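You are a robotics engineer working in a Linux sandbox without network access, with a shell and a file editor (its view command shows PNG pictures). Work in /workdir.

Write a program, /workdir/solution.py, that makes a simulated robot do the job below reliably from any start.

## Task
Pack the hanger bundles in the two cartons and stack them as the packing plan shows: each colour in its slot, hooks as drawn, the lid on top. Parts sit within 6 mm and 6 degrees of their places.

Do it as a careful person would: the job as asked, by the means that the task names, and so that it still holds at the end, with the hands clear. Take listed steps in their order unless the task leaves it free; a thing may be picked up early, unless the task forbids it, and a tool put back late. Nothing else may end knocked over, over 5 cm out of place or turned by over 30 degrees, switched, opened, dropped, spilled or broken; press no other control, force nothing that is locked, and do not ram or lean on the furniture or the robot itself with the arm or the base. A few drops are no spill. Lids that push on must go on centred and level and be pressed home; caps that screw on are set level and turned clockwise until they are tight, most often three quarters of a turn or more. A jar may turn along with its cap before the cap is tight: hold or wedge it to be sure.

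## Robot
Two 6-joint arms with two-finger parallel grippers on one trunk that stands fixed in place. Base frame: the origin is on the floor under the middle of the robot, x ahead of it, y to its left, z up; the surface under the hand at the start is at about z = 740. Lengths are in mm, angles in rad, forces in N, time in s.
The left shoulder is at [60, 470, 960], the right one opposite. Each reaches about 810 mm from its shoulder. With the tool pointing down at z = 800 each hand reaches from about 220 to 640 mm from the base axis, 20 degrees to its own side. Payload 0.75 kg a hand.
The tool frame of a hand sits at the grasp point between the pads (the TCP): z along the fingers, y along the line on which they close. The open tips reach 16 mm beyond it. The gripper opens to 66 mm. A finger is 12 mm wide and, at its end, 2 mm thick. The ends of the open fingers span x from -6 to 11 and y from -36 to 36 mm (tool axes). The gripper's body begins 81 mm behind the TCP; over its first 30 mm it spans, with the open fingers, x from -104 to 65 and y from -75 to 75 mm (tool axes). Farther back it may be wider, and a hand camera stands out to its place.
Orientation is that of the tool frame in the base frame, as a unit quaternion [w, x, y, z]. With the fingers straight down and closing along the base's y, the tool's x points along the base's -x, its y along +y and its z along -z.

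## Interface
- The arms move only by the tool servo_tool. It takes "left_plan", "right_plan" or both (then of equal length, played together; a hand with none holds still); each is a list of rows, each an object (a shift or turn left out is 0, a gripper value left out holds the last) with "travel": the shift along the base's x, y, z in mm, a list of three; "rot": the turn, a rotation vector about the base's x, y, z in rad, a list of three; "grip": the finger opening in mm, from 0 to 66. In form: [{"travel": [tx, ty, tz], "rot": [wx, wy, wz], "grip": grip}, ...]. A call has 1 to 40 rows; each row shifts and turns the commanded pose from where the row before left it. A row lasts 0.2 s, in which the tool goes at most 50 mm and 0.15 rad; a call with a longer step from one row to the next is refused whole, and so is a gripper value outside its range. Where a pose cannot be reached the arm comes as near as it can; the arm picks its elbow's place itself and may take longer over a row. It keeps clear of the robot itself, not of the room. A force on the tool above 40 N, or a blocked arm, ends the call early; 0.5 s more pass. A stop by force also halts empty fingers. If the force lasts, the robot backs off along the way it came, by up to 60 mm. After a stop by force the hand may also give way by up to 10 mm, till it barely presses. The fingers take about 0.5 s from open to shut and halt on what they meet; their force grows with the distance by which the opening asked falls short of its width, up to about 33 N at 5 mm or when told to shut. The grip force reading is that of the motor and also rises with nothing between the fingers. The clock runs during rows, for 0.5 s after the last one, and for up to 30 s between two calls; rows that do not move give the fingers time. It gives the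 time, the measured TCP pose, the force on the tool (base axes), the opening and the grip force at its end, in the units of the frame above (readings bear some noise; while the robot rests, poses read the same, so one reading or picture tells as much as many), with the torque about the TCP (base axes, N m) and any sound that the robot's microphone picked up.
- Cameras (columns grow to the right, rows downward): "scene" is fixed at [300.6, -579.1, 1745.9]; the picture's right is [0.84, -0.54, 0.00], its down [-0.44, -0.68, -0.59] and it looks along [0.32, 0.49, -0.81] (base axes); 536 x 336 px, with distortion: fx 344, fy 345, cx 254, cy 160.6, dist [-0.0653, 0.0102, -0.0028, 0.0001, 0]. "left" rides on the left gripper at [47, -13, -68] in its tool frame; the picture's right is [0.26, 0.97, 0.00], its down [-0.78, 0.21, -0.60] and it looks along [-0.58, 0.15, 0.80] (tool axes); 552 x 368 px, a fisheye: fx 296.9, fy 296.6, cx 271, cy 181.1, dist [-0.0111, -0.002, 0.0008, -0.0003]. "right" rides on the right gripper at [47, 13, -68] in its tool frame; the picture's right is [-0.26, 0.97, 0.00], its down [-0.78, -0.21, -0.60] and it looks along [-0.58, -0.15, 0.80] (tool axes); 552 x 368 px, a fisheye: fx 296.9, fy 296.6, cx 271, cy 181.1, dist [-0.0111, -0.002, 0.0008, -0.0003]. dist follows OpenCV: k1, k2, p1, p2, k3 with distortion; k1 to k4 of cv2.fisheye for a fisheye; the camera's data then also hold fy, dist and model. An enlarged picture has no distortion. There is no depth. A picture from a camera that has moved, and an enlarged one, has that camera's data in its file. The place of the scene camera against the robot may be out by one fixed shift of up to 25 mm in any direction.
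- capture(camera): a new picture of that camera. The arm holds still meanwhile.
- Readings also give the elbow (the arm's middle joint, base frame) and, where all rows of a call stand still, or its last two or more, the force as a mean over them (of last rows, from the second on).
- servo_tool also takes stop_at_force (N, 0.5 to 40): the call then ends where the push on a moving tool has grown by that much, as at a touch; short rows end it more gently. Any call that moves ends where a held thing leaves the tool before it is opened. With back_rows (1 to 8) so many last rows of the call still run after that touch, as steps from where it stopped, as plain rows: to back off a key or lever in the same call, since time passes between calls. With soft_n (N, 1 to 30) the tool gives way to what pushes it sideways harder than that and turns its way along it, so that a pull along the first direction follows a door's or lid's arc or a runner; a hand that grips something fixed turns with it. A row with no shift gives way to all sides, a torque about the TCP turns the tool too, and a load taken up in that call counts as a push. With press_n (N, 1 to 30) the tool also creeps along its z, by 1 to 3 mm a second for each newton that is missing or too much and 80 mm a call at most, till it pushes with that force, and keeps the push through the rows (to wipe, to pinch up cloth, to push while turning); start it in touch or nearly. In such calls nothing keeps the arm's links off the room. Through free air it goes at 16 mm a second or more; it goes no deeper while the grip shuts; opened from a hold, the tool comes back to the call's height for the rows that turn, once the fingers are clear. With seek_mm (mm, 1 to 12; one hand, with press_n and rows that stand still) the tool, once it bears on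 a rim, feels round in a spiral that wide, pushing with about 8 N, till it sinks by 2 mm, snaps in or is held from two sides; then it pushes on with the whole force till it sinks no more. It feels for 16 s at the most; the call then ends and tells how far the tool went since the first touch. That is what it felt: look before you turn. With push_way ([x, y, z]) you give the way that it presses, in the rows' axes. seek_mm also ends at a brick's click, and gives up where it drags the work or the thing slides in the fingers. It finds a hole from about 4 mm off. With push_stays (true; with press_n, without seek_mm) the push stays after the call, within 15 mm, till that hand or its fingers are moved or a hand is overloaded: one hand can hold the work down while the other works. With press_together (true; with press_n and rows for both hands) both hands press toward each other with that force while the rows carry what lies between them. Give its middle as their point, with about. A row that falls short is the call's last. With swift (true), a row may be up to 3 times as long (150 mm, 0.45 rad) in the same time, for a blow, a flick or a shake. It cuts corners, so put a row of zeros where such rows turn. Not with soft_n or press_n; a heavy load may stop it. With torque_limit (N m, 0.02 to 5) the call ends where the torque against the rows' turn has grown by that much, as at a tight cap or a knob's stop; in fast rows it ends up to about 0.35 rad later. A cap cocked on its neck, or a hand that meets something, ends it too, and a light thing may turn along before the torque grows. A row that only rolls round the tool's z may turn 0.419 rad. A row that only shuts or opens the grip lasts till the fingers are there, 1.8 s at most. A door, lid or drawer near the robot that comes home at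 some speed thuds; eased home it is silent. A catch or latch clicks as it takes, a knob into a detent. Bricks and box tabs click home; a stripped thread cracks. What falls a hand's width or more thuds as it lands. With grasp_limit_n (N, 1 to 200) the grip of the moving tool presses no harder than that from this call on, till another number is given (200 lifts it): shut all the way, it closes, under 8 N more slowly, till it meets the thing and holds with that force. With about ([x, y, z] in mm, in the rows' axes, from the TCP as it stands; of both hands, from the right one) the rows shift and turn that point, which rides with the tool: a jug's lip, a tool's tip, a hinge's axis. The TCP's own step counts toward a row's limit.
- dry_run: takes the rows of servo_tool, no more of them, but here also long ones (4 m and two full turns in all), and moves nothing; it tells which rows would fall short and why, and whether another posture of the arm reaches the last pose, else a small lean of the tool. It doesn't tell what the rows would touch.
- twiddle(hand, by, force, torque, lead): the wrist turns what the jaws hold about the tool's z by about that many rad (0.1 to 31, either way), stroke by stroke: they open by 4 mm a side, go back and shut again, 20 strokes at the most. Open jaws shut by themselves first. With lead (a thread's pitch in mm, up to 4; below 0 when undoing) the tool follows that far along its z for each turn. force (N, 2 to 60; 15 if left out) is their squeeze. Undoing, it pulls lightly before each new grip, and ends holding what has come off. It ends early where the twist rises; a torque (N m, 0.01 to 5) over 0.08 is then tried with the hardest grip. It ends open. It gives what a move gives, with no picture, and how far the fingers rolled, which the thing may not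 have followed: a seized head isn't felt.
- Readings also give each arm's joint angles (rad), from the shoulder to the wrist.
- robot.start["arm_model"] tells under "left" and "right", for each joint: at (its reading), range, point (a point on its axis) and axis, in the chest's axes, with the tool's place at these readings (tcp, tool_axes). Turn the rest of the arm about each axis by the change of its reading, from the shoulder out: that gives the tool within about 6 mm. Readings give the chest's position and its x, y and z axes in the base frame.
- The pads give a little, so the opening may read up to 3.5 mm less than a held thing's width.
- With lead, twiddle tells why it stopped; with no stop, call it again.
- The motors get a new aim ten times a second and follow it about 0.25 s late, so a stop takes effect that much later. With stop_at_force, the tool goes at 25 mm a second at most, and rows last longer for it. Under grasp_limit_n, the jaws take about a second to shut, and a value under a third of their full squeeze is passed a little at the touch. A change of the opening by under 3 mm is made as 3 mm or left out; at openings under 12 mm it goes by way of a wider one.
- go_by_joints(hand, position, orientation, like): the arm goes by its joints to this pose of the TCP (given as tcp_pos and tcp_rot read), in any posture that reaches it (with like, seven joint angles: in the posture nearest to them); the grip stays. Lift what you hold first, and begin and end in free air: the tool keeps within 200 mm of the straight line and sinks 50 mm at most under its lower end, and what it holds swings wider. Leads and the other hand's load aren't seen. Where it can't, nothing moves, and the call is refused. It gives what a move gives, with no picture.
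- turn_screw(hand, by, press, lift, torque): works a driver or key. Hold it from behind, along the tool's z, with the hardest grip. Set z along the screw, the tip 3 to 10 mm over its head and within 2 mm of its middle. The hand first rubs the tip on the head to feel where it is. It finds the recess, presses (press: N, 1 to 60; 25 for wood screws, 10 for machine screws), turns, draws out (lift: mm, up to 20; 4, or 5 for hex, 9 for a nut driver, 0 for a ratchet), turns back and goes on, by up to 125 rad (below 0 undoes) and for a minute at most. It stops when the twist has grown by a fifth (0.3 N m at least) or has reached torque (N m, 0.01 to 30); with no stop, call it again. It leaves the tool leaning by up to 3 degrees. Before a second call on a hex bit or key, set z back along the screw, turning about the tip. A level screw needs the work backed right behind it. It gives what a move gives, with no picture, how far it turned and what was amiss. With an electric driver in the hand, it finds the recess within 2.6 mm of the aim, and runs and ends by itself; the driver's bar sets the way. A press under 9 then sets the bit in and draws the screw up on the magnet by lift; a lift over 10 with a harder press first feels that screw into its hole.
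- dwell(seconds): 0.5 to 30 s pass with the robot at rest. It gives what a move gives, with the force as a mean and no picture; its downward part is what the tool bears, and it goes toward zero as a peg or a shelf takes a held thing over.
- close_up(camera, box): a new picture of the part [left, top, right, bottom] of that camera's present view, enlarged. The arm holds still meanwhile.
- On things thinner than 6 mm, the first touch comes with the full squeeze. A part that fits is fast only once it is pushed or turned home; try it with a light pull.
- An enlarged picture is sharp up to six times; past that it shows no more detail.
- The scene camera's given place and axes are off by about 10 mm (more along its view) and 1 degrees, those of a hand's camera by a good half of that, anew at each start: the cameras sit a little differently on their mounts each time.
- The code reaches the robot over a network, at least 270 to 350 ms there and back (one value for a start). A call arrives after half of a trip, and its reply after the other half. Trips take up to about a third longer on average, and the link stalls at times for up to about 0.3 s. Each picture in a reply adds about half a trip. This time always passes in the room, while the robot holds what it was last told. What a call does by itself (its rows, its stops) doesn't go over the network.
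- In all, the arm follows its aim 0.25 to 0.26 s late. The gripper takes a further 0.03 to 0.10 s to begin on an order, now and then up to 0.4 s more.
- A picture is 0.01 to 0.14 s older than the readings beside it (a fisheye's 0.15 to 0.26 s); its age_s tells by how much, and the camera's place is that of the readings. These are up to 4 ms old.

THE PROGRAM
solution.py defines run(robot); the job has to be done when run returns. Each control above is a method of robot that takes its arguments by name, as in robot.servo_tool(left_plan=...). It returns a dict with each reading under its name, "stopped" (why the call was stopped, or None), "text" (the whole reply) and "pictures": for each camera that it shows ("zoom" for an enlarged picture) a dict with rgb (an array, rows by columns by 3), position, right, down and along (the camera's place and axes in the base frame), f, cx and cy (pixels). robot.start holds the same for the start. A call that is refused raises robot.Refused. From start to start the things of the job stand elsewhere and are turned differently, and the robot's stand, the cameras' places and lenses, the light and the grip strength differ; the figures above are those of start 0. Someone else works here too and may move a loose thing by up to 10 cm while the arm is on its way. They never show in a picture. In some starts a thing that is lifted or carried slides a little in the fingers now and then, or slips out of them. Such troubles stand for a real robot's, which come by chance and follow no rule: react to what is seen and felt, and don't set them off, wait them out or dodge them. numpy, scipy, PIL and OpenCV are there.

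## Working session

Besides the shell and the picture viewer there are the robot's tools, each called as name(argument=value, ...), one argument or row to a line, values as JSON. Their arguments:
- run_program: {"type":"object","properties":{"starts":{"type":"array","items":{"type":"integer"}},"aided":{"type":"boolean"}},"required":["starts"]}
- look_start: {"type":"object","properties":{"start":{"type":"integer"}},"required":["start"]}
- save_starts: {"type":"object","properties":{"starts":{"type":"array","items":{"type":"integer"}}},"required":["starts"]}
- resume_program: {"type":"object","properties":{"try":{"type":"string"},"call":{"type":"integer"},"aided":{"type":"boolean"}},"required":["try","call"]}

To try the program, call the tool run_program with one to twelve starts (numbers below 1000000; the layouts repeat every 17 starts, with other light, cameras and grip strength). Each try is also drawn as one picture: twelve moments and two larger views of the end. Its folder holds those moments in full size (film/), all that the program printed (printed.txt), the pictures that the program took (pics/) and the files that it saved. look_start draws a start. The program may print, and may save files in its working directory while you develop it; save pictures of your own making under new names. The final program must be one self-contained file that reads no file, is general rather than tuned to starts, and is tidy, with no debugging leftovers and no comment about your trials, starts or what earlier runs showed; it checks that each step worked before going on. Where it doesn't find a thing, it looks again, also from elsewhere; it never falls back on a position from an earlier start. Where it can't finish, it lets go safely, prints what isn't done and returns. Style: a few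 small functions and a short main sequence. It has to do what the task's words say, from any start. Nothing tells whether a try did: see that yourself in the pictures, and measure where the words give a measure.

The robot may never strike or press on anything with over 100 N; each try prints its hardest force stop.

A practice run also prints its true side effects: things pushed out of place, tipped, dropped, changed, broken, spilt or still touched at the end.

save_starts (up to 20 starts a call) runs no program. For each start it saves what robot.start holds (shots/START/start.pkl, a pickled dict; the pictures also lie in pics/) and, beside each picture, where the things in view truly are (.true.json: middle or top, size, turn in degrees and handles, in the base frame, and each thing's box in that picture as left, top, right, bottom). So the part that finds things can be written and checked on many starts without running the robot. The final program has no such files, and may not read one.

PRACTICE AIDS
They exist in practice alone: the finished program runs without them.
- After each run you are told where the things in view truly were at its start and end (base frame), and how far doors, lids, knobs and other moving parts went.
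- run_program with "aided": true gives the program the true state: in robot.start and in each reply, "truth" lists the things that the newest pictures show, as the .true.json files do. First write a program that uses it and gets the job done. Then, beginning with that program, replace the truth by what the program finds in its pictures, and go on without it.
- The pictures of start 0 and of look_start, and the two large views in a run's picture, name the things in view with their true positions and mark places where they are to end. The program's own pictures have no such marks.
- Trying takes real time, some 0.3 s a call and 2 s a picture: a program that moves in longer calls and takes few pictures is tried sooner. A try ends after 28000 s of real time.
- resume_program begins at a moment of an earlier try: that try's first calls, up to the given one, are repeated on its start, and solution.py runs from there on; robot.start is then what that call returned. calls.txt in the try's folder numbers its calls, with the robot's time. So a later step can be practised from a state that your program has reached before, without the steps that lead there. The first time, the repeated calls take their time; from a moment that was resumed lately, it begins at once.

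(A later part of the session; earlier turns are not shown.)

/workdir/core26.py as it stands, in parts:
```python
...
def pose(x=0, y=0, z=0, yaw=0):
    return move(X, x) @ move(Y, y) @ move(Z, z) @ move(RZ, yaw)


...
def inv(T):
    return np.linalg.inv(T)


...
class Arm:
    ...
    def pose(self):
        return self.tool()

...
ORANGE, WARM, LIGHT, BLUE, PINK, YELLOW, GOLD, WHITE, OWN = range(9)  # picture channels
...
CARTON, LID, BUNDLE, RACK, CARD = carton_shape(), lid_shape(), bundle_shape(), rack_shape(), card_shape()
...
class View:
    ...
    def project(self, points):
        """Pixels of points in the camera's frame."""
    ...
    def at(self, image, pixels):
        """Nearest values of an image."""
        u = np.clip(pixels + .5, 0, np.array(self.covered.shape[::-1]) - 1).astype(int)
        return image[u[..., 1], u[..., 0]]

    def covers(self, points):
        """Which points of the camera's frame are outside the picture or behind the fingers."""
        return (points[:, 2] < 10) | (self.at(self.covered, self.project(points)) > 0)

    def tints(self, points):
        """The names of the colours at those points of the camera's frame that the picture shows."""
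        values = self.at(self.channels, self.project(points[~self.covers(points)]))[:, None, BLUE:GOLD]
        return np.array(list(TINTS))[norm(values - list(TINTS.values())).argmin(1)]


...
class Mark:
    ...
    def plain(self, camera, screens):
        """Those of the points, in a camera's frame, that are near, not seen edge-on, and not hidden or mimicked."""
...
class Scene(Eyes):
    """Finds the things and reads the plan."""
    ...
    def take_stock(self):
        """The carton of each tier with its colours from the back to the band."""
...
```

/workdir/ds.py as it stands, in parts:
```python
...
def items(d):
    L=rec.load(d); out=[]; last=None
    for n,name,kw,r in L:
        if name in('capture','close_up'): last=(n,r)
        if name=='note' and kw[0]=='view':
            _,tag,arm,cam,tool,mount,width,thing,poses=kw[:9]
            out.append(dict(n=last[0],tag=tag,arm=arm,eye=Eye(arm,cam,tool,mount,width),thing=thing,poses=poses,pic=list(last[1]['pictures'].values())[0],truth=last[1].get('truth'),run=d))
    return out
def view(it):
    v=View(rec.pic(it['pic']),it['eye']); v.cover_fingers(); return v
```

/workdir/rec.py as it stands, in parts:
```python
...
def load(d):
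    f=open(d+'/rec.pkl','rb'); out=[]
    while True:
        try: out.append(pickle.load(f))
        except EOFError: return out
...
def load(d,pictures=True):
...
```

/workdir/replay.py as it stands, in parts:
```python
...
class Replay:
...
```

```bash
cd /workdir && cat src/40_vision.py && cat src/80_job.py
```

```text
# -------------------------------------------------------------------- vision

class View:
    """One picture, with the eye that took it."""

    def __init__(self, picture, eye):
        self.picture, self.eye, self.q = picture, eye, eye.q
        self.rgb = cv2.GaussianBlur(picture['rgb'].astype(np.float32), (0, 0), .7)
        self.rgb /= np.percentile(self.rgb[..., 0], 90)
        r, g, b = np.moveaxis(self.rgb, 2, 0)
        self.channels = np.dstack([r - .6 * b, (r - b) / (r + b + .1), self.rgb.max(2), (b - r) / (r + b + .1),
                                   (r + b - 2 * g) / (r + g + .1), (g - b) / (g + b + .1), 2 * g - r - b, self.rgb.min(2)])
        self.covered = np.zeros(r.shape, np.uint8)
        self.covered[:3] = self.covered[-3:] = self.covered[:, :3] = self.covered[:, -3:] = 1

    def cover_fingers(self):
        for s in (-1, 1):
            corners = apply(inv(self.eye.mount()), finger_corners(self.eye.width, s))
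            for a, b in zip(corners, corners[1:]):
                pixels = self.project(np.linspace(a, b, 4).reshape(-1, 3))
                cv2.fillConvexPoly(self.covered, cv2.convexHull(pixels.round().astype(np.int32)), 1)
        self.covered = cv2.dilate(self.covered, np.ones((5, 5)))

    def pose(self):
        return self.eye.camera(self.q)[0]

    def project(self, points):
        """Pixels of points in the camera's frame."""
        c, k = self.picture, self.picture.get('dist')
        x, y, z = np.moveaxis(points, -1, 0)
        if c.get('model') == 'fisheye':
            r = np.hypot(x, y) + 1e-9
            t = np.arctan2(r, z)
            scale = t * np.polyval([*k[::-1], 1], np.minimum(t * t, 3)) / r
            x, y = x * scale, y * scale
        else:
            x, y = np.clip([x, y] / np.maximum(z, 1), -1.5, 1.5)
            if k is not None:
                rr = x * x + y * y
                scale = 1 + rr * (k[0] + rr * (k[1] + rr * k[4]))
                x, y = (x * scale + 2 * k[2] * x * y + k[3] * (rr + 2 * x * x),
                        y * scale + 2 * k[3] * x * y + k[2] * (rr + 2 * y * y))
        return np.stack([c['f'] * x + c['cx'], c.get('fy', c['f']) * y + c['cy']], -1)

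    def at(self, image, pixels):
        """Nearest values of an image."""
        u = np.clip(pixels + .5, 0, np.array(self.covered.shape[::-1]) - 1).astype(int)
        return image[u[..., 1], u[..., 0]]

    def covers(self, points):
        """Which points of the camera's frame are outside the picture or behind the fingers."""
        return (points[:, 2] < 10) | (self.at(self.covered, self.project(points)) > 0)

    def tints(self, points):
        """The names of the colours at those points of the camera's frame that the picture shows."""
        values = self.at(self.channels, self.project(points[~self.covers(points)]))[:, None, BLUE:GOLD]
        return np.array(list(TINTS))[norm(values - list(TINTS.values())).argmin(1)]


def hits(points, boxes):
    """How far before each point of the camera's frame its line of sight enters each box; nan if it doesn't."""
    back, inner = inv(boxes).astype(np.float32), (1 - .3 / half_sizes(boxes))[..., None].astype(np.float32)
    rays = back[:, :3, :3] @ points.T.astype(np.float32) + 1e-12
    near, far = ((s * inner - back[:, :3, 3:]) / rays for s in (-1, 1))
    enter, leave = np.minimum(near, far).max(1), np.maximum(near, far).min(1)
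    return np.where((enter < leave) & (leave > 0), (1 - enter) * norm(points), np.nan)


def trace(view, edges, T):
    """Pixels of edge points, their normals, and how far a twist of T moves them along these."""
    points = apply(T, edges[:, :3])
    pixels = view.project(points)
    slope = (view.project(points[:, None] + .01 * T[:3, :3].T) - pixels[:, None]) / .01
    normals = np.einsum('ni,nij->nj', edges[:, 3:6], slope) @ [[0, 1], [-1, 0]]
    normals /= norm(normals)[:, None] + 1e-9
    push = np.einsum('nij,nj->ni', slope, normals)
    side = np.where((push * edges[:, 6:9]).sum(1) < 0, -1, 1)[:, None]
    normals, push = normals * side, push * side
    return pixels - normals * edges[:, 10:11], normals, np.c_[push, np.cross(edges[:, :3], push)]


def nearest_steps(view, edges, pixels, normals, reach):
    """How far along each normal the picture steps up; nan where it doesn't."""
    s = np.arange(-reach - 1, reach + 1.1, .5)
    line = (pixels[:, None] + s[:, None] * normals[:, None]).astype(np.float32)
    each = np.arange(len(edges))
    values = cv2.remap(view.channels, line, None, cv2.INTER_LINEAR)[each, :, edges[:, 9].astype(int)]
    rise = values[:, 2:] - values[:, :-2]
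    a, b, c = rise[:, :-2], rise[:, 1:-1], rise[:, 2:]
    worth = ((b >= a) & (b > c) & (b > .02)) * np.minimum(b, .12) * np.exp(-(s[2:-2] / reach) ** 2)
    best = each, worth.argmax(1)
    found = s[2:-2][best[1]] + .25 * (a - c)[best] / ((a - 2 * b + c)[best] - 1e-9)
    return np.where(worth[best] > 0, found, np.nan)


class Fit:
    """A shape laid on the edges of a view: its pose in the camera's frame and how well it is known."""

    def __init__(self, view, shape, guess, cov, screens=()):
        self.view, self.shape, self.guess, self.screens = view, shape, guess, np.reshape(screens, (-1, 4, 4))
        self.pose, self.prior, self.count, self.share = guess, np.linalg.inv(cov), 0, 0
        self.look()
        if len(self.edges) < 16:
            return
        moves = trace(view, self.edges, guess)[2]
        doubt = np.sqrt(np.percentile(np.einsum('ni,ij,nj->n', moves, cov, moves), 75))
        starts = self.likely_twists(cov, doubt) if doubt > 2.5 else [np.zeros(6)]
        tries = [self.refine(twist, (7, 5, 3)) for twist in starts]
        twist = max(tries, key=lambda t: t[1].sum() - t[0] @ self.prior @ t[0] / 2)[0]
        self.pose = guess @ exp(twist)
        self.look()
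        if len(self.edges) >= 16:
            twist, met, self.weight, self.pull = self.refine(twist, (3, 2, 2))
            ways = [met[abs(self.edges[:, 3:6]).argmax(1) == axis] for axis in (X, Y)]
            self.pose, self.count = guess @ exp(twist), met.sum()
            self.share = min([met.mean()] + [way.mean() + .15 for way in ways if len(way) >= 12])

    def look(self):
        """Keep the edge points that can be seen."""
        edges = self.shape.edges.copy()
        sides = np.cross(edges[:, :3] - inv(self.pose)[:3, 3], edges[:, 3:6])
        sides *= (np.sign((sides * edges[:, 6:9]).sum(1)) / norm(sides))[:, None]
        edges[:, :3] -= sides * edges[:, 11:]
        self.edges = edges[self.shows(edges[:, :3] - 1.3 * sides * (edges[:, 11:] > 0), edges[:, 9])]

    def shows(self, points, colours):
        """Which points are in plain view, with nothing of that colour behind them."""
        points = apply(self.pose, points)
        seen = ~self.view.covers(points)
        before = hits(points[seen], np.vstack([self.pose @ self.shape.boxes, self.screens]))
        alike = np.r_[self.shape.colours, [WARM] * len(self.screens)][:, None] == colours[seen]
        seen[seen] = ~((before > 2) | alike & (before < np.inf)).any(0)
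        return seen

    def likely_twists(self, cov, doubt):
        view, edges = self.view, self.edges[::1 + len(self.edges) // 90]
        normals, each = trace(view, edges, self.guess)[1], np.arange(len(edges))
        soft = cv2.GaussianBlur(view.channels, (0, 0), np.clip(doubt / 8, 1, 2.5))
        rises = np.stack([cv2.Sobel(soft, -1, 1, 0), cv2.Sobel(soft, -1, 0, 1)], -1) / 8
        twists, kept = np.zeros((1, 6)), []
        for scale, count in ((1.3, 1500), (.3, 800), (.12, 500)):
            twists = twists[np.arange(count) % len(twists)] + RANDOM.multivariate_normal(np.zeros(6), cov * scale ** 2, count)
            pixels = view.project(apply(self.guess @ exp(twists), edges[:, :3]))
            rise = (view.at(rises, pixels)[:, each, edges[:, 9].astype(int)] * normals).sum(-1)
            order = np.argsort(-np.clip(rise, -.01, .025).sum(1))[:40]
            twists, pixels = twists[order], pixels[order]
        for i in range(len(twists)):
            if all(abs(((pixels[i] - pixels[j]) * normals).sum(1)).mean() > 2.5 for j in kept):
                kept.append(i)
        return twists[kept[:4]]

    def refine(self, twist, reaches):
        for reach in reaches:
            pixels, normals, moves = trace(self.view, self.edges, self.guess @ exp(twist))
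            gaps = np.nan_to_num(nearest_steps(self.view, self.edges, pixels, normals, reach), nan=99)
            for _ in range(3):
                weights = (1 + (gaps / (.35 * reach)) ** 2) ** -2 / (.6 * reach) ** 2
                weight = moves.T @ (moves * weights[:, None])
                change = np.linalg.solve(weight + self.prior, moves.T @ (weights * gaps) - self.prior @ twist)
                twist, gaps = twist + change, gaps - moves @ change
        return twist, abs(gaps) < .9, weight, self.prior @ twist


# ------------------------------------------------------------------- the job

SKIN = np.vstack([apply(T, grid(np.linspace(-1, 1, 2 + int(half_sizes(T)[0])), np.linspace(-.9, .9, 13), (-1, 1)))
                  for T in BUNDLE.boxes])
PITCHES = np.arange(-14, 15, 2)
SWINGS = pose(z=106) @ move(RY, PITCHES[:, None] * DEG) @ pose(0, np.linspace(-1.5, 1.5, 13), -106)


class Grip:
    """How a bundle sits in the tapered fingers: their opening, and the stripes of its hangers in the hand's camera."""

    def __init__(self, view, bundle):
        self.pose, self.width = inv(view.pose()) @ bundle.pose(), view.eye.width
        points = apply(self.pose, SKIN)
        self.skin = SKIN[~view.covers(points) & ~(hits(points, self.pose @ BUNDLE.boxes) > 2).any(0) & (norm(points) < 135)]
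        self.pattern = self.stripes(view, np.eye(4)[None])[0]

    def stripes(self, view, moves):
        slope = cv2.Sobel(cv2.GaussianBlur(np.log(view.channels[..., LIGHT] + .02), (1, 5), 0), -1, 1, 0) / 8
        slope /= np.sqrt(cv2.blur(slope ** 2, (15, 15)) + 1e-4)
        return cv2.remap(slope, view.project(apply(self.pose @ moves, self.skin)).astype(np.float32), None, cv2.INTER_LINEAR)

    def matches(self, view):
        """How well the hooks and how well the frames match their pattern at each pitch."""
        stripes, hooks = np.array([self.stripes(view, row) for row in SWINGS]), self.skin[:, 2] > 84
        for now, before in ((stripes[..., part], self.pattern[part]) for part in (hooks, ~hooks)):
            yield ((now @ before + 1) / (norm(now) * norm(before) + 1)).max(1)

    def kept(self, view):
        (hooks, frames), level = self.matches(view), abs(PITCHES) < 3
        return (abs(view.eye.width - self.width) < .45 and hooks[level].max() > .5
                and frames[level].max() > max(.5, frames.max() - .015))


class Packer:
    """Moves things from station to station."""

    def __init__(self, scene):
        self.scene, self.spot, self.grip, self.located, self.widest = scene, None, None, False, 0

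    def holds(self, arm, thing):
        return thing.base is arm and .55 * thing.shape.thick < arm.width < thing.shape.thick + 7

    def steady(self, arm, thing):
        """Make sure that a thing is in the hand, and tell whether it still sits there as it was located."""
        if not self.holds(arm, thing):
            raise Trouble(f'the {thing.name} is not in the hand')
        if thing.shape is BUNDLE:
            view = self.scene.look(arm)
            self.located &= self.grip is None or self.grip.kept(view)
            self.grip = Grip(view, thing)
        return self.located

    def locate(self, arm, thing, precision):
        """Measure a carton or the lid; a bundle is known from its rack."""
        if thing.shape is not BUNDLE:
            self.scene.measure(arm, precision, thing)

    def take(self, arm, thing, grasp, station):
        scene, shape = self.scene, thing.shape
        scene.park(arm.other)
        scene.travel(arm, thing.pose() @ grasp @ shape.back, grip=shape.wide)
        self.locate(arm, thing, 1.3)
        arm.settle(thing.pose() @ grasp @ shape.back, (2.5, 2, 4))
        arm.go(thing.pose() @ grasp @ move(Z, -14), speed=16)
        self.locate(arm, thing, 1.5)
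        arm.go(thing.pose() @ grasp, speed=16, grip=shape.snug)
        arm.settle(thing.pose() @ grasp, (2, 1, 1.5))
        start, tools = thing.pose(), station.poses() @ grasp
        arm.grip(0)
        off = log(inv(arm.tool()) @ start @ grasp) * [1, 0, 1, 0, 1, 0]
        thing.base, thing.offset, self.grip, self.located = arm, exp(off) @ inv(grasp), None, True
        self.widest = max(BUNDLE.thick, arm.width + .4)
        self.steady(arm, thing)
        arm.go(tools[1], raised(tools[2], 130 * abs(grasp[2, 1])))
        self.steady(arm, thing)
        self.locate(arm, thing, 2.5)

    def put(self, arm, thing, station):
        scene, shape, exact = self.scene, thing.shape, station.base in self.scene.cartons
        if exact and shape is LID:
            scene.measure(arm, 1, station.base)  # before the lid hides it
        scene.travel(arm, station.poses()[2] @ inv(thing.offset), thing, speed=42 if shape is BUNDLE else 28)
        for _ in range(3):
            things = [thing] * (not self.steady(arm, thing) or shape is not BUNDLE)
            things += [station.base] * (exact and shape is not LID)
            if things:
                scene.measure(arm, (1.3 if shape is BUNDLE else .9) if exact else 2.5, *things)
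            self.located, tools = True, station.poses() @ inv(thing.offset)
            if exact and shape is BUNDLE and arm.width > self.widest or not within_reach(arm.solve(tools), 4 * DEG).all():
                raise Trouble(f'the {thing.name} has slid in the fingers')
            if self.insert(arm, thing, *tools) and not self.shoved(arm, thing, station):
                self.release(arm, thing, station)
            if not self.holds(arm, thing):
                return self.leave(arm, thing, station)
            arm.go(raised(arm.tool(), max(0, (tools[1] - arm.tool())[2, 3])), tools[2])
            self.located = False
        raise Trouble(f'the {thing.name} does not go in')

    def insert(self, arm, thing, bottom, hover, top):
        """Whether a thing goes down to its place without standing on something or moving in the fingers."""
        with suppress(Trouble):
            arm.settle(top, (1.5, 3, 5), thing.offset, thing.shape.feet)
            if self.lower(arm, thing, top, hover, 50, 25):
                arm.settle(hover, (1.5 if thing.shape is BUNDLE else .9, .9, 2.5), thing.offset, thing.shape.feet)
                if self.steady(arm, thing):
                    via = self.sways(thing, hover) if thing.shape is BUNDLE else ()
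                    return self.lower(arm, thing, hover, bottom, 25, 6.5, via) and self.steady(arm, thing)
        return False

    def sways(self, thing, hover):
        """Tool poses that sink past the tips of the teeth with the wrist swaying, so that a bundle finds its slot."""
        wrist = apply(inv(thing.offset), [(0, 0, -200)])[0]
        pivot, turns = thing.offset @ pose(*wrist), move(RX, 3.8 / wrist[2] * np.r_[(-1) ** np.arange(14), 0])
        return raised(hover, -np.linspace(5, 15, 15)) @ pivot @ turns @ inv(pivot)

    def lower(self, arm, thing, top, bottom, stage, speed, via=()):
        """Go down in stages of at most that many mm; False where the hand lags behind."""
        for target in np.linspace(top, bottom, 2 + int((top - bottom)[2, 3] / stage))[1:]:
            arm.go(*via, target, speed=speed)
            if ((arm.tool() - target) @ thing.offset)[2, 3] > 3.8 + stage / 12:
                return False
            via = ()
        return True

    def shoved(self, arm, thing, station):
        """Whether a bundle has pushed its carton aside, as it does when one end stays on a tooth."""
        if thing.shape is not BUNDLE or station.base.shape is RACK:
            return False
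        before = station.base.pose()
        self.scene.measure(arm, 2, station.base)
        return abs((inv(before) @ station.base.pose())[0, 3]) > 3

    def release(self, arm, thing, station):
        """Open the fingers; shut them again just above a bundle, which may have stayed between them."""
        if thing.shape is BUNDLE and station.base.shape is RACK:
            arm.go(raised(arm.tool(), -7), speed=8)
        arm.grip(thing.shape.loose)
        if thing.shape is BUNDLE:
            tips = apply(inv(station.base.pose() @ station.rest) @ arm.tool(), [(3.4, 0, 16)])[0, 2]
            arm.go(raised(arm.tool(), max(0, OVER_HOOK - tips)))
            arm.grip(0)

    def leave(self, arm, thing, station):
        """Draw back and see that the thing sits in its place."""
        scene, shape, stacked = self.scene, thing.shape, isinstance(station.base, Thing)
        rest = station.base.pose() @ station.rest
        thing.rest_on(station.base if shape is BUNDLE else Place(rest, JUST_PUT if stacked else SET_DOWN), rest)
        arm.go(arm.tool() @ shape.back)
        if shape is BUNDLE:
            return scene.confirm(arm, thing)
        scene.measure(arm, 1.3, thing, *[station.base] * (stacked and shape is CARTON))
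        if stacked and (abs(apply(inv(station.base.pose() @ station.rest) @ thing.pose(), shape.feet) - shape.feet) > (5, 5, 4)).any():
            thing.rest_on(Place(thing.pose(), RESTING), thing.pose())
            raise Trouble(f'the {thing.name} is not seated')

    def put_aside(self, arm, thing):
        """Put a thing that is still held on a stop."""
        scene, grasp, stops = self.scene, inv(thing.offset), self.scene.stops(thing)
        ways = np.reshape([stop.poses() for stop in stops], (-1, 3, 4, 4))
        costs = reach_costs([arm], thing.shape, ways, grasp[None])[:, 0] + norm((ways[:, 0] - thing.pose())[:, :3, 3]) / 800
        usable = (stops[i] for i in np.argsort(costs) if costs[i] < np.inf and scene.fits(arm, thing, grasp, stops[i]))
        for stop in islice(usable, 3):
            if self.holds(arm, thing):
                with suppress(Trouble):
                    arm.go(scene.open_way(thing, Station(thing, hover=0)).poses()[2] @ inv(thing.offset))
                with suppress(Trouble):
                    self.put(arm, thing, scene.open_way(thing, stop))

    def let_go(self):
        """Set down what is held, open the hands and draw them back from the things."""
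        for arm in self.scene.arms:
            for thing in self.scene.things:
                if self.holds(arm, thing):
                    arm.play([{'travel': [0, 0, -10]}] * 40, stop_at_force=12)
                if thing.base is arm:
                    thing.rest_on(Place(thing.pose(), RESTING), thing.pose())
                    thing.misses = LOST
            if arm.width < BUNDLE.loose:
                arm.grip(BUNDLE.wide)
            if gaps(arm.tool()[:3, 3], self.scene.hulls()) < 10:
                with suppress(Trouble):
                    arm.go(arm.tool() @ CARTON.back)

    def bring(self, thing, goals):
        """Move a thing, by way of stops if need be, until it is in one of the goals."""
        scene, later = self.scene, []
        for _ in range(10):
            scene.explore()
            self.put_back(scene.cartons[0])
            try:
                moved, arm, grasp, (start, station, *later) = scene.next_move(thing, goals, later[:-1] + scene.stops(thing))
                self.take(arm, moved, grasp, start)
                self.put(arm, moved, station)
                if station in goals:
                    return
            except Trouble as trouble:
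                print(f'{trouble}: trying again')
                for held in scene.things:
                    if held.base in scene.arms:
                        self.put_aside(held.base, held)
                self.let_go()
        raise Trouble(f'the {thing.name} is not in its place')

    def stand(self, carton, spot):
        self.spot = None
        self.bring(carton, [spot])
        self.spot = spot

    def put_back(self, carton):
        """Return a carton that was moved off the stack's spot while still empty."""
        empty = not any(thing.base is carton for thing in self.scene.things)
        if self.spot and empty and norm((carton.pose() - self.spot.poses()[0])[:3, 3]) > 25:
            self.stand(carton, self.spot)

    def pack(self, carton, bundles):
        """Fill the slots towards the arm that serves them; a bundle may come in over a nearer, empty one."""
        shoulder = min((arm.links[:3] for arm in self.scene.arms),
                       key=lambda point: 2 * norm(point - carton.centre()) + norm(point - bundles[0].centre()))
        slots = list(range(7))[::1 if apply(inv(carton.pose()), [shoulder])[0, 1] < 0 else -1]
        for i, slot in enumerate(slots):
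            self.bring(bundles[slot], [in_carton(carton, slot, entry) for entry in slots[i:]])

    def stack(self, lower, upper):
        self.bring(upper, [on_carton(lower, NESTED)])
        upper.base = upper.base.again(RESTING)
        lower.rest_on(upper, lower.pose())


def share_out(plan, racks, bundles):
    """The bundles for the slots of each carton, from the rack that suits it best."""
    tiers, left = [], list(bundles)
    for colours in plan:
        rack = max(racks, key=lambda rack: (Counter(colours) & Counter(b.colour for b in left if b.base is rack)).total())
        tiers.append([])
        for colour in colours:
            tiers[-1].append(max((b for b in left if b.colour == colour), key=lambda b: b.base is rack))
            left.remove(tiers[-1][-1])
    return tiers


def do_job(scene, packer, to_do):
    """Do the steps in their order and strike each from the list."""
    tiers = share_out(scene.take_stock(), scene.racks, scene.bundles())
    lower, upper = scene.cartons
    packer.stand(lower, on_table(*scene.stack_spot(lower, upper, scene.lid, tiers)))
    packer.pack(lower, tiers[0])
    to_do.pop(0)
    packer.stack(lower, upper)
    to_do.pop(0)
    packer.pack(upper, tiers[1])
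    to_do.pop(0)
    packer.bring(scene.lid, [on_carton(upper, LID_SEAT, turn) for turn in TURNS])
    to_do.pop(0)


def run(robot):
    scene = Scene(robot)
    packer = Packer(scene)
    to_do = ['packing the lower carton', 'stacking the cartons', 'packing the upper carton', 'putting the lid on']
    try:
        do_job(scene, packer, to_do)
    except (Trouble, robot.Refused) as trouble:
        print(f'Not done: {", ".join(to_do)} ({trouble})')
        packer.let_go()
    for arm in scene.arms:
        with suppress(Trouble):
            scene.park(arm)
```

```bash
cd /workdir && cat replay.py t93.py devlog.py e6.py; ls runs | tail -30; cat show.py
```

```text
import rec,numpy as np
class End(Exception): pass
class Replay:
    class Refused(Exception): pass
    def __init__(s,d,stop=10**9):
        s.L=[x for x in rec.load(d) if x[1]!='note']; s.n=0; s.start=s.get(0); s.stop=stop
    def get(s,i):
        r=dict(s.L[i][3]); r['pictures']={k:rec.pic(v) for k,v in r['pictures'].items()}; s.last=r; return r
    def __getattr__(s,name):
        def call(**kw):
            s.n+=1
            if s.n>=min(len(s.L),s.stop): raise End
            assert s.L[s.n][1]==name,(s.n,name,s.L[s.n][1]); return s.get(s.n)
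        return call
from core26 import *
from replay import *
import sys,pickle
class S(Scene):
    old=None
    def study(s,view):
        Scene.study(s,view); u={}
        for m in s.unread():
            q=m.question; u[(q.name+f'{q.pose()[:2,3].round()}') if isinstance(q,Thing) else q]={(round(float(k),1) if isinstance(k,(int,float)) else str(k)[:8]):v for k,v in s.votes[q].items()}
        o=str(u) if len(u)<4 else len(u)
        if o!=s.old: print(s.robot.n,view.eye.name,o)
        s.old=o; return view
r=Replay(sys.argv[1]); s=S(r); s.take_stock()
for b in s.bundles(): print(b.name,b.pose()[:2,3].round(),round(yaw_of(b.pose())/DEG),dict(s.votes[b]))
import time,traceback,os
from rec import Recorder
from lay import layout
np.set_printoptions(precision=1,suppress=True,linewidth=190)
def tpose(t): return pose(t['centre'][0],t['centre'][1],t['centre'][2]-t['size'][2]/2,t['yaw']*DEG)
def xyz(T): return np.r_[T[:3,3],Rotation.from_matrix(T[:3,:3]).as_euler('ZYX',degrees=True)]
def tw(v): return np.r_[v[:3],v[3:]/DEG]
def sh(v): return '['+' '.join(f'{x:.1f}' for x in v)+']'
MID={BUNDLE:63.5,CARTON:76,LID:25}
_Fit=Fit
class Fit(_Fit):
    last=None
    def __init__(s,*a,**k): _Fit.__init__(s,*a,**k); Fit.last=s
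class Logged(Scene):
    tag='survey'; focus=None; ready=False
    def __init__(s,robot):
        s.r=Recorder(robot); s.f=open('log.txt','w'); s.o=''; s.t0=time.process_time(); Scene.__init__(s,s.r)
        L=layout(int(os.getcwd().split('start')[-1])%17); s.L=L; s.true_racks=[]
        for sg in(1,-1):
            b=sorted([t for t in L if 'bundle' in t['name'] and t['centre'][1]*sg>0],key=lambda t:t['centre'][0])
            c=np.array([t['centre'] for t in b]); idx=[0,1,2,3,4,5,6] if len(b)==7 else [0,2,3,4,5,6] if norm(c[1]-c[0])>40 else [0,1,2,3,4,6]
            s.true_racks.append(np.polyfit(np.array(idx)-3,c[:,:2],1)[1])
    def say(s,t): print(f"{s.r.n:3d} {s.r.clock:4.0f}",t,file=s.f,flush=True)
    def gauge(s):
        a=np.array(sorted([r.pose()[:2,3] for r in s.racks],key=lambda p:-p[1])); b=np.array(s.true_racks)
        ang=lambda p:np.arctan2(*(p[0]-p[1])[::-1]); return pose(*b.mean(0),0,ang(b)-ang(a))@pose(*-a.mean(0))
    def true(s,thing,L=None):
        if 'truth' not in s.r.last and not L: return None,''
        T=s.gauge()@thing.pose(); c=apply(T,[(0,0,MID[thing.shape])])[0]
        key=thing.colour or {'lower':'yellow','upper':'green'}.get(thing.name.split()[0],'lid')
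        L=[t for t in L or s.r.last['truth'] if key in t['name']]
        if not L: return None,'unlisted'
        t=min(L,key=lambda t:norm(np.array(t['centre'])-c)); e=T[:3,:3].T@(np.array(t['centre'])-c); dy=wrap(t['yaw']*DEG-yaw_of(T))/DEG
        if thing.shape is LID: dy=(dy+90)%180-90
        if key=='white' and norm(e)>45: return None,'unlisted?'
        z=apply(T,thing.shape.feet)[:,2]; s.err=e,dy
        return t,f"err {sh(e)} yaw {dy:.1f} tilt {t['tilt']}/{np.degrees(np.arccos(min(1,T[2,2]))):.1f} low {t['foot_top_z'][0]:.0f}/{z.min():.0f}"
    def sight(s,view,thing,*a):
        ok=Scene.sight(s,view,thing,*a); f=Fit.last
        if (f.count>=25 and (not s.ready or thing in (s.focus or ()))) or a or (not ok and thing.misses and len(f.edges)>80): s.o+=f" {'+' if ok else '-'}{thing.name[:3]} {f.share:.2f}/{f.count}"+'!'*(thing.misses*(not a))
        if a: s.say(f'    try {thing.name} {xyz(thing.pose())[:4]} {s.o}'); s.o=''
        return ok
    def study(s,view):
        s.o+=f' |{view.eye.name[0]}'; Scene.study(s,view); a=view.eye; hand=a in s.arms
        if s.focus: s.o+=' v'+sh([s.survey.vagueness(t.base,t.shape.feet) for t in s.focus])
        elif not s.ready or s.missing: s.say(f'   {s.o}'); s.o=''
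        s.r.note('view',s.tag,a.name,view.pose(),hand and a.tool(),hand and a.mount(),hand and a.width,getattr(s,'subject',None),[(t.name,t.pose()) for t in s.things],s.gauge() if s.ready else None); return view
    def lose(s,t):
        s.say(f'!!! lose {t.name}'); Scene.lose(s,t)
    def measure(s,arm,precision,*things):
        s.focus=things; s.o=''; old=[t.pose() for t in things]
        try: Scene.measure(s,arm,precision,*things)
        finally:
            s.say(f'  {s.tag}{s.o}'); s.o=''; s.focus=None
            for t,T in zip(things,old): s.say(f'      {t.name[:5]} moved {sh(tw(log(inv(T)@t.pose())))} {s.true(t)[1]}')
    def take_stock(s):
        plan=Scene.take_stock(s); s.ready=True; worst=0; bad=0
        for t in s.things:
            if t.shape in MID:
                u,o=s.true(t,s.L)
                if u and not(t.colour=='white' and norm(s.err[0])>20):
                    worst=max(worst,norm(s.err[0]))
                    if norm(s.err[0])>3 or abs(s.err[1])>2: s.say(f'BAD {t.name} {o}'); bad+=1
        ok=plan==[['blue','blue','pink','white','white','gold','gold'],['white','blue','gold','gold','pink','pink','white']]
        s.say(f"SURVEY views {list(s.views_taken.values())} worst {worst:.1f} bad {bad} plan {ok} hooks {dict(s.votes['hooks'])} cpu {time.process_time()-s.t0:.0f}"); return plan
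    def first_move(s,thing,goals,stops):
        found=Scene.first_move(s,thing,goals,stops)
        if not found: return s.say(f'!! no way for {thing.name}')
        arm,g,sts=found; st=sts[1]; w=st.poses(); s.subject=s.things.index(thing)
        s.say(f"{thing.name}: {arm.name} tilt {np.degrees(np.arccos(-g[2,2])):.0f} roll {np.arcsin(g[2,1])/DEG:.0f} at {g[:2,3].round()} from {xyz(thing.pose())[:2].round()} -> {'GOAL' if st in goals else 'stop'} {xyz(w[0])[:4].round()} aside {st.aside:.0f}")
        return arm,g,sts

_Grip=Grip
class Grip(_Grip):
    out=''
    def kept(g,view):
        ok=_Grip.kept(g,view); Grip.out+=f" {'' if ok else '!'}"+'/'.join(f'{100*m[6:9].max():.0f}'+(f'p{PITCHES[m.argmax()]}'*int(i and abs(PITCHES[m.argmax()])>1)) for i,m in enumerate(g.matches(view)))+(f'(w{view.eye.width})' if abs(view.eye.width-g.width)>.25 else ''); return ok
SPOIL=0
class LoggedPacker(Packer):
    count=0
    def locate(p,arm,thing,precision): p.scene.tag={1.3:'before',1.5:'near',2.5:'held'}[precision]; Packer.locate(p,arm,thing,precision)
    def put(p,arm,thing,station): p.scene.tag='over'; p.tries=0; Packer.put(p,arm,thing,station)
    def steady(p,arm,thing):
        s=p.scene; was=p.located; ok=Packer.steady(p,arm,thing)
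        if thing.shape is BUNDLE:
            s.r.note('grip',thing.colour,arm.name,arm.mount(),thing.offset,arm.width,s.true(thing)[1])
            if was and not ok: s.say(f'  !! SLID{Grip.out} {s.true(thing)[1]}'); Grip.out=''
        return ok
    def insert(p,arm,thing,bottom,hover,top):
        s=p.scene; p.tries+=1; p.count+=p.tries==1
        if thing.shape is BUNDLE: s.say(f'  over w {arm.width} {s.true(thing)[1]}')
        if SPOIL and thing.shape is BUNDLE and p.tries==1 and p.count%SPOIL==0:
            D=pose(0,RANDOM.choice([-1.6,1.6]),0,RANDOM.choice([-1.3,1.3])*DEG); bottom,hover=(T@thing.offset@D@inv(thing.offset) for T in(bottom,hover)); s.say('  spoilt')
        ok=Packer.insert(p,arm,thing,bottom,hover,top)
        if not ok or Grip.out: s.say(f"  {'in' if ok else '!! NOT IN'}{Grip.out}"); Grip.out=''
        return ok
    def lower(p,arm,thing,hover,rest,stage,*a):
        s=p.scene; e0=apply(inv(hover@thing.offset)@thing.pose(),thing.shape.feet)-thing.shape.feet
        try: ok=Packer.lower(p,arm,thing,hover,rest,stage,*a)
        except Trouble as t: s.say(f'  !! {t}'); raise
        e=log(inv(rest@thing.offset)@thing.pose())
        if stage<30 or not ok or abs(e[2])>5: s.say(f"  {'down' if ok else '!! STANDS'}{19 if stage<30 else 50} from {sh(abs(e0).max(0))} to {sh(tw(e))} w {arm.width} f {s.r.last[arm.name+'_force']} {s.true(thing)[1]}")
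        return ok
    def shoved(p,arm,thing,station):
        p.scene.tag='bottom'; r=Packer.shoved(p,arm,thing,station); p.scene.tag='over'
        if r: p.scene.say('  !! SHOVED')
        return r
    def release(p,arm,thing,station):
        Packer.release(p,arm,thing,station)
        if p.holds(arm,thing): p.scene.say(f'  !! HANGS w {arm.width} {p.scene.true(thing)[1]}')
    def wiggle(p,arm,thing,hover,*a):
        s=p.scene; T=Packer.wiggle(p,arm,thing,hover,*a); s.say(f"  wiggled{a} to {sh(tw(log(inv(T@thing.offset)@thing.pose())))} f {s.r.last[arm.name+'_force']} {s.true(thing)[1]}"); return T
    def leave(p,arm,thing,station):
        s=p.scene; s.tag='after'; n=s.r.n; Packer.leave(p,arm,thing,station)
        if thing.shape is BUNDLE: s.say(f'  after {s.r.n-n} calls {s.true(thing)[1]}')
    def put_aside(p,arm,thing): p.scene.say(f'!!! ASIDE {sys.exc_info()[1]} {p.scene.true(thing)[1]}'); Packer.put_aside(p,arm,thing)
    def let_go(p): p.scene.say(f'!!! RECOVER {sys.exc_info()[1]} widths {[a.width for a in p.scene.arms]}'); Packer.let_go(p)
import sys; sys.path.insert(0,'/workdir')
exec(open('/workdir/devlog.py').read())
def run(robot):
    s=Logged(robot); p=LoggedPacker(s)
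    try: do_job(s,p,[0]*4); s.park(*s.arms); s.say('DONE'); print('done')
    except Exception as e: s.say(f'TROUBLE {traceback.format_exc()}'); print('TROUBLE',e)
    s.r.capture(camera='scene')
022_start50
022_start58
023_start51
023_start52
023_start53
023_start54
023_start55
023_start56
023_start64
023_start75
024_start46
024_start50
024_start54
024_start56
025_start57
025_start59
025_start60
025_start61
025_start62
025_start63
025_start65
025_start66
026_start67
026_start69
026_start73
026_start74
026_start77
026_start82
026_start83
026_start92
"""show.py run n1 n2 ... : montage of the pictures taken at these call numbers (as in log.txt)"""
import sys,rec; from montage import montage
d=sys.argv[1]; ns=[int(a) for a in sys.argv[2:] if a[0]!='-']; L=rec.load(d); F=[]
if '-r' in sys.argv: ns=range(ns[0],ns[1]+1)
for n,name,kw,r in L:
    if n in ns and name in('capture','close_up'): F.append((n,list(r['pictures'].values())[0]['file']))
montage([f for n,f in F],min(3,len(F)),'v/a.png',1 if len(F)<7 else .85,[n for n,f in F]); print([n for n,f in F])
```

```bash
cd /workdir && export OMP_NUM_THREADS=1 && cat > t94.py <<'EOF'
"""dump the hook-mark samples of a replayed survey"""
from core26 import *
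from replay import *
import sys,pickle
out=[]
class S(Scene):
    def read(s,view,thing,T):
        Scene.read(s,view,thing,T)
        if thing.shape is RACK and view.eye.name in('left','right'):
            camera,screens=thing.pose()@inv(T)@view.pose(),s.screens(view.eye)
            rec_=dict(n=s.robot.n,eye=view.eye.name,rgb=view.picture['rgb'],pic={k:v for k,v in view.picture.items() if k!='rgb'},covered=view.covered,T=T,cam=view.pose(),rack=thing.pose(),
                 bundles=[(b.colour,b.offset,id(b)) for b in s.stock if b.base is thing],marks=[],screens=inv(camera)@screens,camera=camera)
            for m in s.marks:
                if m.thing is thing:
                    p=m.plain(camera,screens); p=p[~view.covers(p)] if len(p) else p
                    if len(p): rec_['marks'].append((id(m.question),m.question.colour,m.meanings,view.project(p),view.tints(p),view.at(view.channels,view.project(p))[:,BLUE:GOLD]))
            out.append(rec_)
r=Replay(sys.argv[1]); s=S(r); s.take_stock()
final={id(b):(b.colour,b.pose(),dict(s.votes[b])) for b in s.bundles()}
pickle.dump((out,final),open(f'/tmp/hooks_{sys.argv[1].split("start")[-1]}.pkl','wb'))
EOF
(time python3 t94.py runs/026_start83) 2>&1 | tail -4 & (python3 t94.py runs/026_start67 2>&1 | tail -3); wait
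```

```text
real	1m59.013s
user	1m53.511s
sys	0m3.897s
```

```bash
cd /workdir && export OMP_NUM_THREADS=1 && cat > t95.py <<'EOF'
import pickle,sys,numpy as np,cv2
from collections import Counter,defaultdict
out,final=pickle.load(open(f'/tmp/hooks_{sys.argv[1]}.pkl','rb'))
print(len(out))
for k,(c,T,v) in final.items(): print(c,T[:2,3].round(),{round(a,1):b for a,b in v.items()})
col=sys.argv[2]
for r in out:
    o=[]
    for q,c,mean,px,t,vals in r['marks']:
        if c==col:
            i=[b[2] for b in r['bundles']].index(q)
            o.append(f"s{i}/{mean[c]:.0f}:"+''.join(f'{k[0]}{v}' for k,v in Counter(t).items()))
    if o: print(r['n'],r['eye'][0],r['rack'][:2,3].round(),(np.linalg.inv(r['rack'])@r['camera'])[:3,3].round(),' '.join(o))
EOF
python3 t95.py 83 gold
```

```text
107
pink [ 427. -332.] {3.1: 36}
white [ 398. -332.] {3.1: 27, 0: 4}
blue [ 369. -333.] {3.1: 32, 0.0: 4}
gold [ 340. -333.] {0: 14}
gold [ 311. -333.] {3.1: 37, 0.0: 11}
white [ 282. -334.] {0: 8, 3.1: 33}
blue [ 253. -334.] {3.1: 34, 0.0: 7}
pink [435. 319.] {3.1: 42, 0.0: 3}
white [406. 314.] {0.0: 25, 3.1: 6}
blue [378. 309.] {3.1: 202, 0.0: 20}
white [349. 303.] {3.1: 69, 0.0: 30}
gold [321. 298.] {3.1: 143, 0.0: 86}
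gold [292. 293.] {0: 129}
pink [264. 287.] {3.1: 112, 0: 23}
33 l [352. 302.] [-94. -73. 314.] s4/0:w5
39 l [352. 302.] [ -2. -82. 330.] s4/0:w4 s4/3:g3 s5/0:g6 s5/3:w6
66 r [ 340. -333.] [ 31. 125. 324.] s3/0:g5 s3/3:w5b4 s4/3:y1
68 r [ 340. -333.] [  1. -77. 293.] s4/0:w2b7 s4/3:w1g8
76 r [ 340. -333.] [-126. -157.  260.] s4/3:g3
78 r [ 340. -333.] [124. -69. 261.] s4/3:g3w9
80 r [ 340. -333.] [  1. -76. 281.] s4/0:w1b7 s4/3:g6w1
83 l [350. 303.] [175. -20. 189.] s4/3:g6 s5/0:g3 s5/3:w13
85 l [350. 303.] [ 190. -146.  217.] s4/3:w2
89 l [349. 303.] [173. -58. 207.] s4/3:w9 s5/0:g6 s5/3:w9
91 l [349. 303.] [158. -86. 211.] s4/3:w6g4
93 l [349. 303.] [165. -79. 221.] s4/3:w6p1g1 s5/3:w3
95 l [349. 303.] [ 10. -69. 306.] s4/0:w3 s4/3:g7 s5/0:g6 s5/3:w5p2
97 l [349. 303.] [178. -71. 204.] s4/0:p2 s4/3:w12g1 s5/0:g7 s5/3:w7
99 l [349. 303.] [  2. -69. 287.] s4/0:w5p3 s4/3:g8 s5/0:g4 s5/3:p4
101 l [349. 303.] [193. -25. 194.] s4/0:p1 s4/3:g7 s5/0:g3 s5/3:w11
103 l [349. 303.] [186. -69. 203.] s4/0:p4 s4/3:w14 s5/0:g5 s5/3:w8
105 l [349. 303.] [  6. -75. 300.] s4/0:w4p3 s4/3:g8 s5/0:g5 s5/3:p3w1
107 l [349. 303.] [189. -70. 200.] s4/0:p4 s4/3:w14 s5/0:g5 s5/3:w8
109 l [349. 303.] [193. -68. 189.] s4/0:w3 s4/3:w12g1 s5/0:g5 s5/3:w8
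114 l [349. 305.] [198. -78. 218.] s4/0:p1 s5/0:g6 s5/3:w1
118 l [349. 304.] [185. -55. 211.] s4/3:w5g3 s5/0:g6 s5/3:w11
122 l [349. 304.] [ 141. -193.  234.] s4/3:w7 s5/3:w5
124 l [349. 304.] [177. -82. 197.] s4/0:p5 s4/3:w4g8 s5/0:g5 s5/3:w4
126 l [349. 304.] [ 203. -114.  207.] s4/0:p5 s4/3:w6g3 s5/0:g2
128 l [349. 304.] [178. -80. 208.] s4/0:p2 s4/3:w10g3 s5/0:g6 s5/3:w5
130 l [349. 304.] [ 173. -102.  206.] s4/3:w4
132 l [349. 304.] [ 210. -118.  232.] s4/0:p2 s4/3:w7g4
134 l [349. 304.] [180. -70. 209.] s4/0:w1 s4/3:w9g3 s5/0:g6 s5/3:w7
136 l [349. 304.] [ 186. -119.  206.] s4/0:p6 s4/3:w6g1 s5/0:g5
138 l [349. 304.] [168. -72. 218.] s4/3:w5g4 s5/3:w5
140 l [349. 304.] [176. -92. 207.] s4/0:w1p3 s4/3:w7g4 s5/0:g6 s5/3:w1
146 l [349. 304.] [173. -90. 203.] s4/0:p6 s4/3:w6g5 s5/0:g6 s5/3:w1
148 l [349. 304.] [199. -66. 214.] s4/0:p1 s4/3:g6w6 s5/0:g6 s5/3:w10
150 l [349. 304.] [ 200. -119.  227.] s4/0:w2p2 s4/3:w7g3 s5/0:g6 s5/3:w1
152 l [349. 304.] [ 160. -111.  200.] s4/0:p6 s4/3:w4 s5/0:g4
154 l [349. 304.] [189. -79. 219.] s4/3:w10 s5/0:g6 s5/3:w7
156 l [349. 304.] [ 130. -220.  214.] s4/3:w5b3
158 l [349. 304.] [181. -69. 202.] s4/0:p4 s4/3:w14 s5/0:g6 s5/3:w7
162 l [349. 304.] [ 170. -103.  205.] s4/0:p6 s4/3:w5g3 s5/0:g6
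164 l [349. 304.] [174. -49. 186.] s4/0:p3 s4/3:w12 s5/0:g5 s5/3:w10
166 l [349. 304.] [190.  89. 259.] s4/3:g4
168 l [349. 304.] [186. -95. 213.] s4/0:p3 s4/3:w7g5 s5/0:g6 s5/3:w2
173 l [349. 304.] [173.  -8. 196.] s4/3:g4 s5/0:g3 s5/3:w8p2
179 l [349. 304.] [186.  67. 207.] s4/3:g3
181 l [349. 303.] [ 178. -116.  207.] s4/0:p6 s4/3:w5g1 s5/0:g5
185 l [350. 303.] [ 183. -147.  213.] s4/0:p4 s4/3:w1
187 l [350. 303.] [ 201. -121.  216.] s4/0:p7 s4/3:g3w5 s5/0:g6 s5/3:w1
189 l [350. 303.] [227. -77. 207.] s4/3:w10g2 s5/0:g4 s5/3:w10
191 l [350. 303.] [ 174. -126.  201.] s4/0:p7 s4/3:w3 s5/0:g4
193 l [350. 303.] [172. -64. 223.] s4/3:g2w2 s5/3:w7p1
195 l [350. 303.] [ 194. -106.  197.] s4/0:w3p2 s4/3:w7g4 s5/0:g5 s5/3:w2
197 l [350. 303.] [ 37. -86. 313.] s4/0:w1p3 s4/3:g4w3 s5/0:g4 s5/3:p3
199 l [349. 303.] [200. -82. 211.] s4/0:p5 s4/3:w14 s5/0:g6 s5/3:w7
201 l [349. 303.] [193. -77. 190.] s4/0:w4 s4/3:w11g3 s5/3:w7
203 l [349. 303.] [ 22. -71. 289.] s4/0:w2p3 s4/3:g4w3 s5/0:g3 s5/3:p4
205 l [349. 303.] [198. -55. 181.] s4/0:w2 s4/3:w10 s5/0:g3 s5/3:w9
207 l [349. 303.] [ -7. -83. 297.] s4/0:w2
209 l [349. 303.] [165. -92. 200.] s4/0:p6 s4/3:g6w4 s5/0:g7 s5/3:w1
211 l [349. 303.] [197. -90. 195.] s4/0:w3p1 s4/3:w8g5 s5/0:g3 s5/3:w4
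213 l [349. 303.] [ -0. -77. 310.] s4/0:w7p1 s4/3:g8 s5/0:g5 s5/3:w3p2
215 l [349. 303.] [ 38. 132. 319.] s4/0:w1 s4/3:g8
217 l [349. 303.] [-12. 136. 297.] s4/0:w7b2 s4/3:g7
```

```bash
cd /workdir && export OMP_NUM_THREADS=1 && cat > t96.py <<'EOF'
import pickle,sys,numpy as np,cv2
out,final=pickle.load(open(f'/tmp/hooks_{sys.argv[1]}.pkl','rb'))
ns=[int(a) for a in sys.argv[2:]]; tiles=[]
C={'g':(255,160,0),'w':(0,0,0),'b':(0,0,255),'p':(255,0,255),'y':(255,255,0)}
for r in out:
    if r['n'] in ns and r['marks']:
        P=np.vstack([m[3] for m in r['marks']]); c=(P.min(0)+P.max(0))/2
        W,H,Z=100,70,5
        x0,y0=int(np.clip(c[0]-W,0,552-2*W)),int(np.clip(c[1]-H,0,368-2*H))
        im=cv2.resize(r['rgb'][y0:y0+2*H,x0:x0+2*W],None,fx=Z*.7,fy=Z*.7,interpolation=cv2.INTER_CUBIC); Z=Z*.7
        for q,col,mean,px,t,vals in r['marks']:
            for p,k in zip(px,t): cv2.circle(im,tuple(((p-[x0,y0]+.5)*Z).astype(int)),2,C.get(k[0],(0,255,0)),-1)
        cv2.putText(im,str(r['n']),(5,20),0,.7,(255,0,0),2); tiles.append(im)
while len(tiles)%2: tiles.append(tiles[0]*0)
cv2.imwrite('v/a.png',np.vstack([np.hstack(tiles[i:i+2]) for i in range(0,len(tiles),2)])[...,::-1])
EOF
python3 t96.py 83 103 158 105 215
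```

```text
(no output)
```

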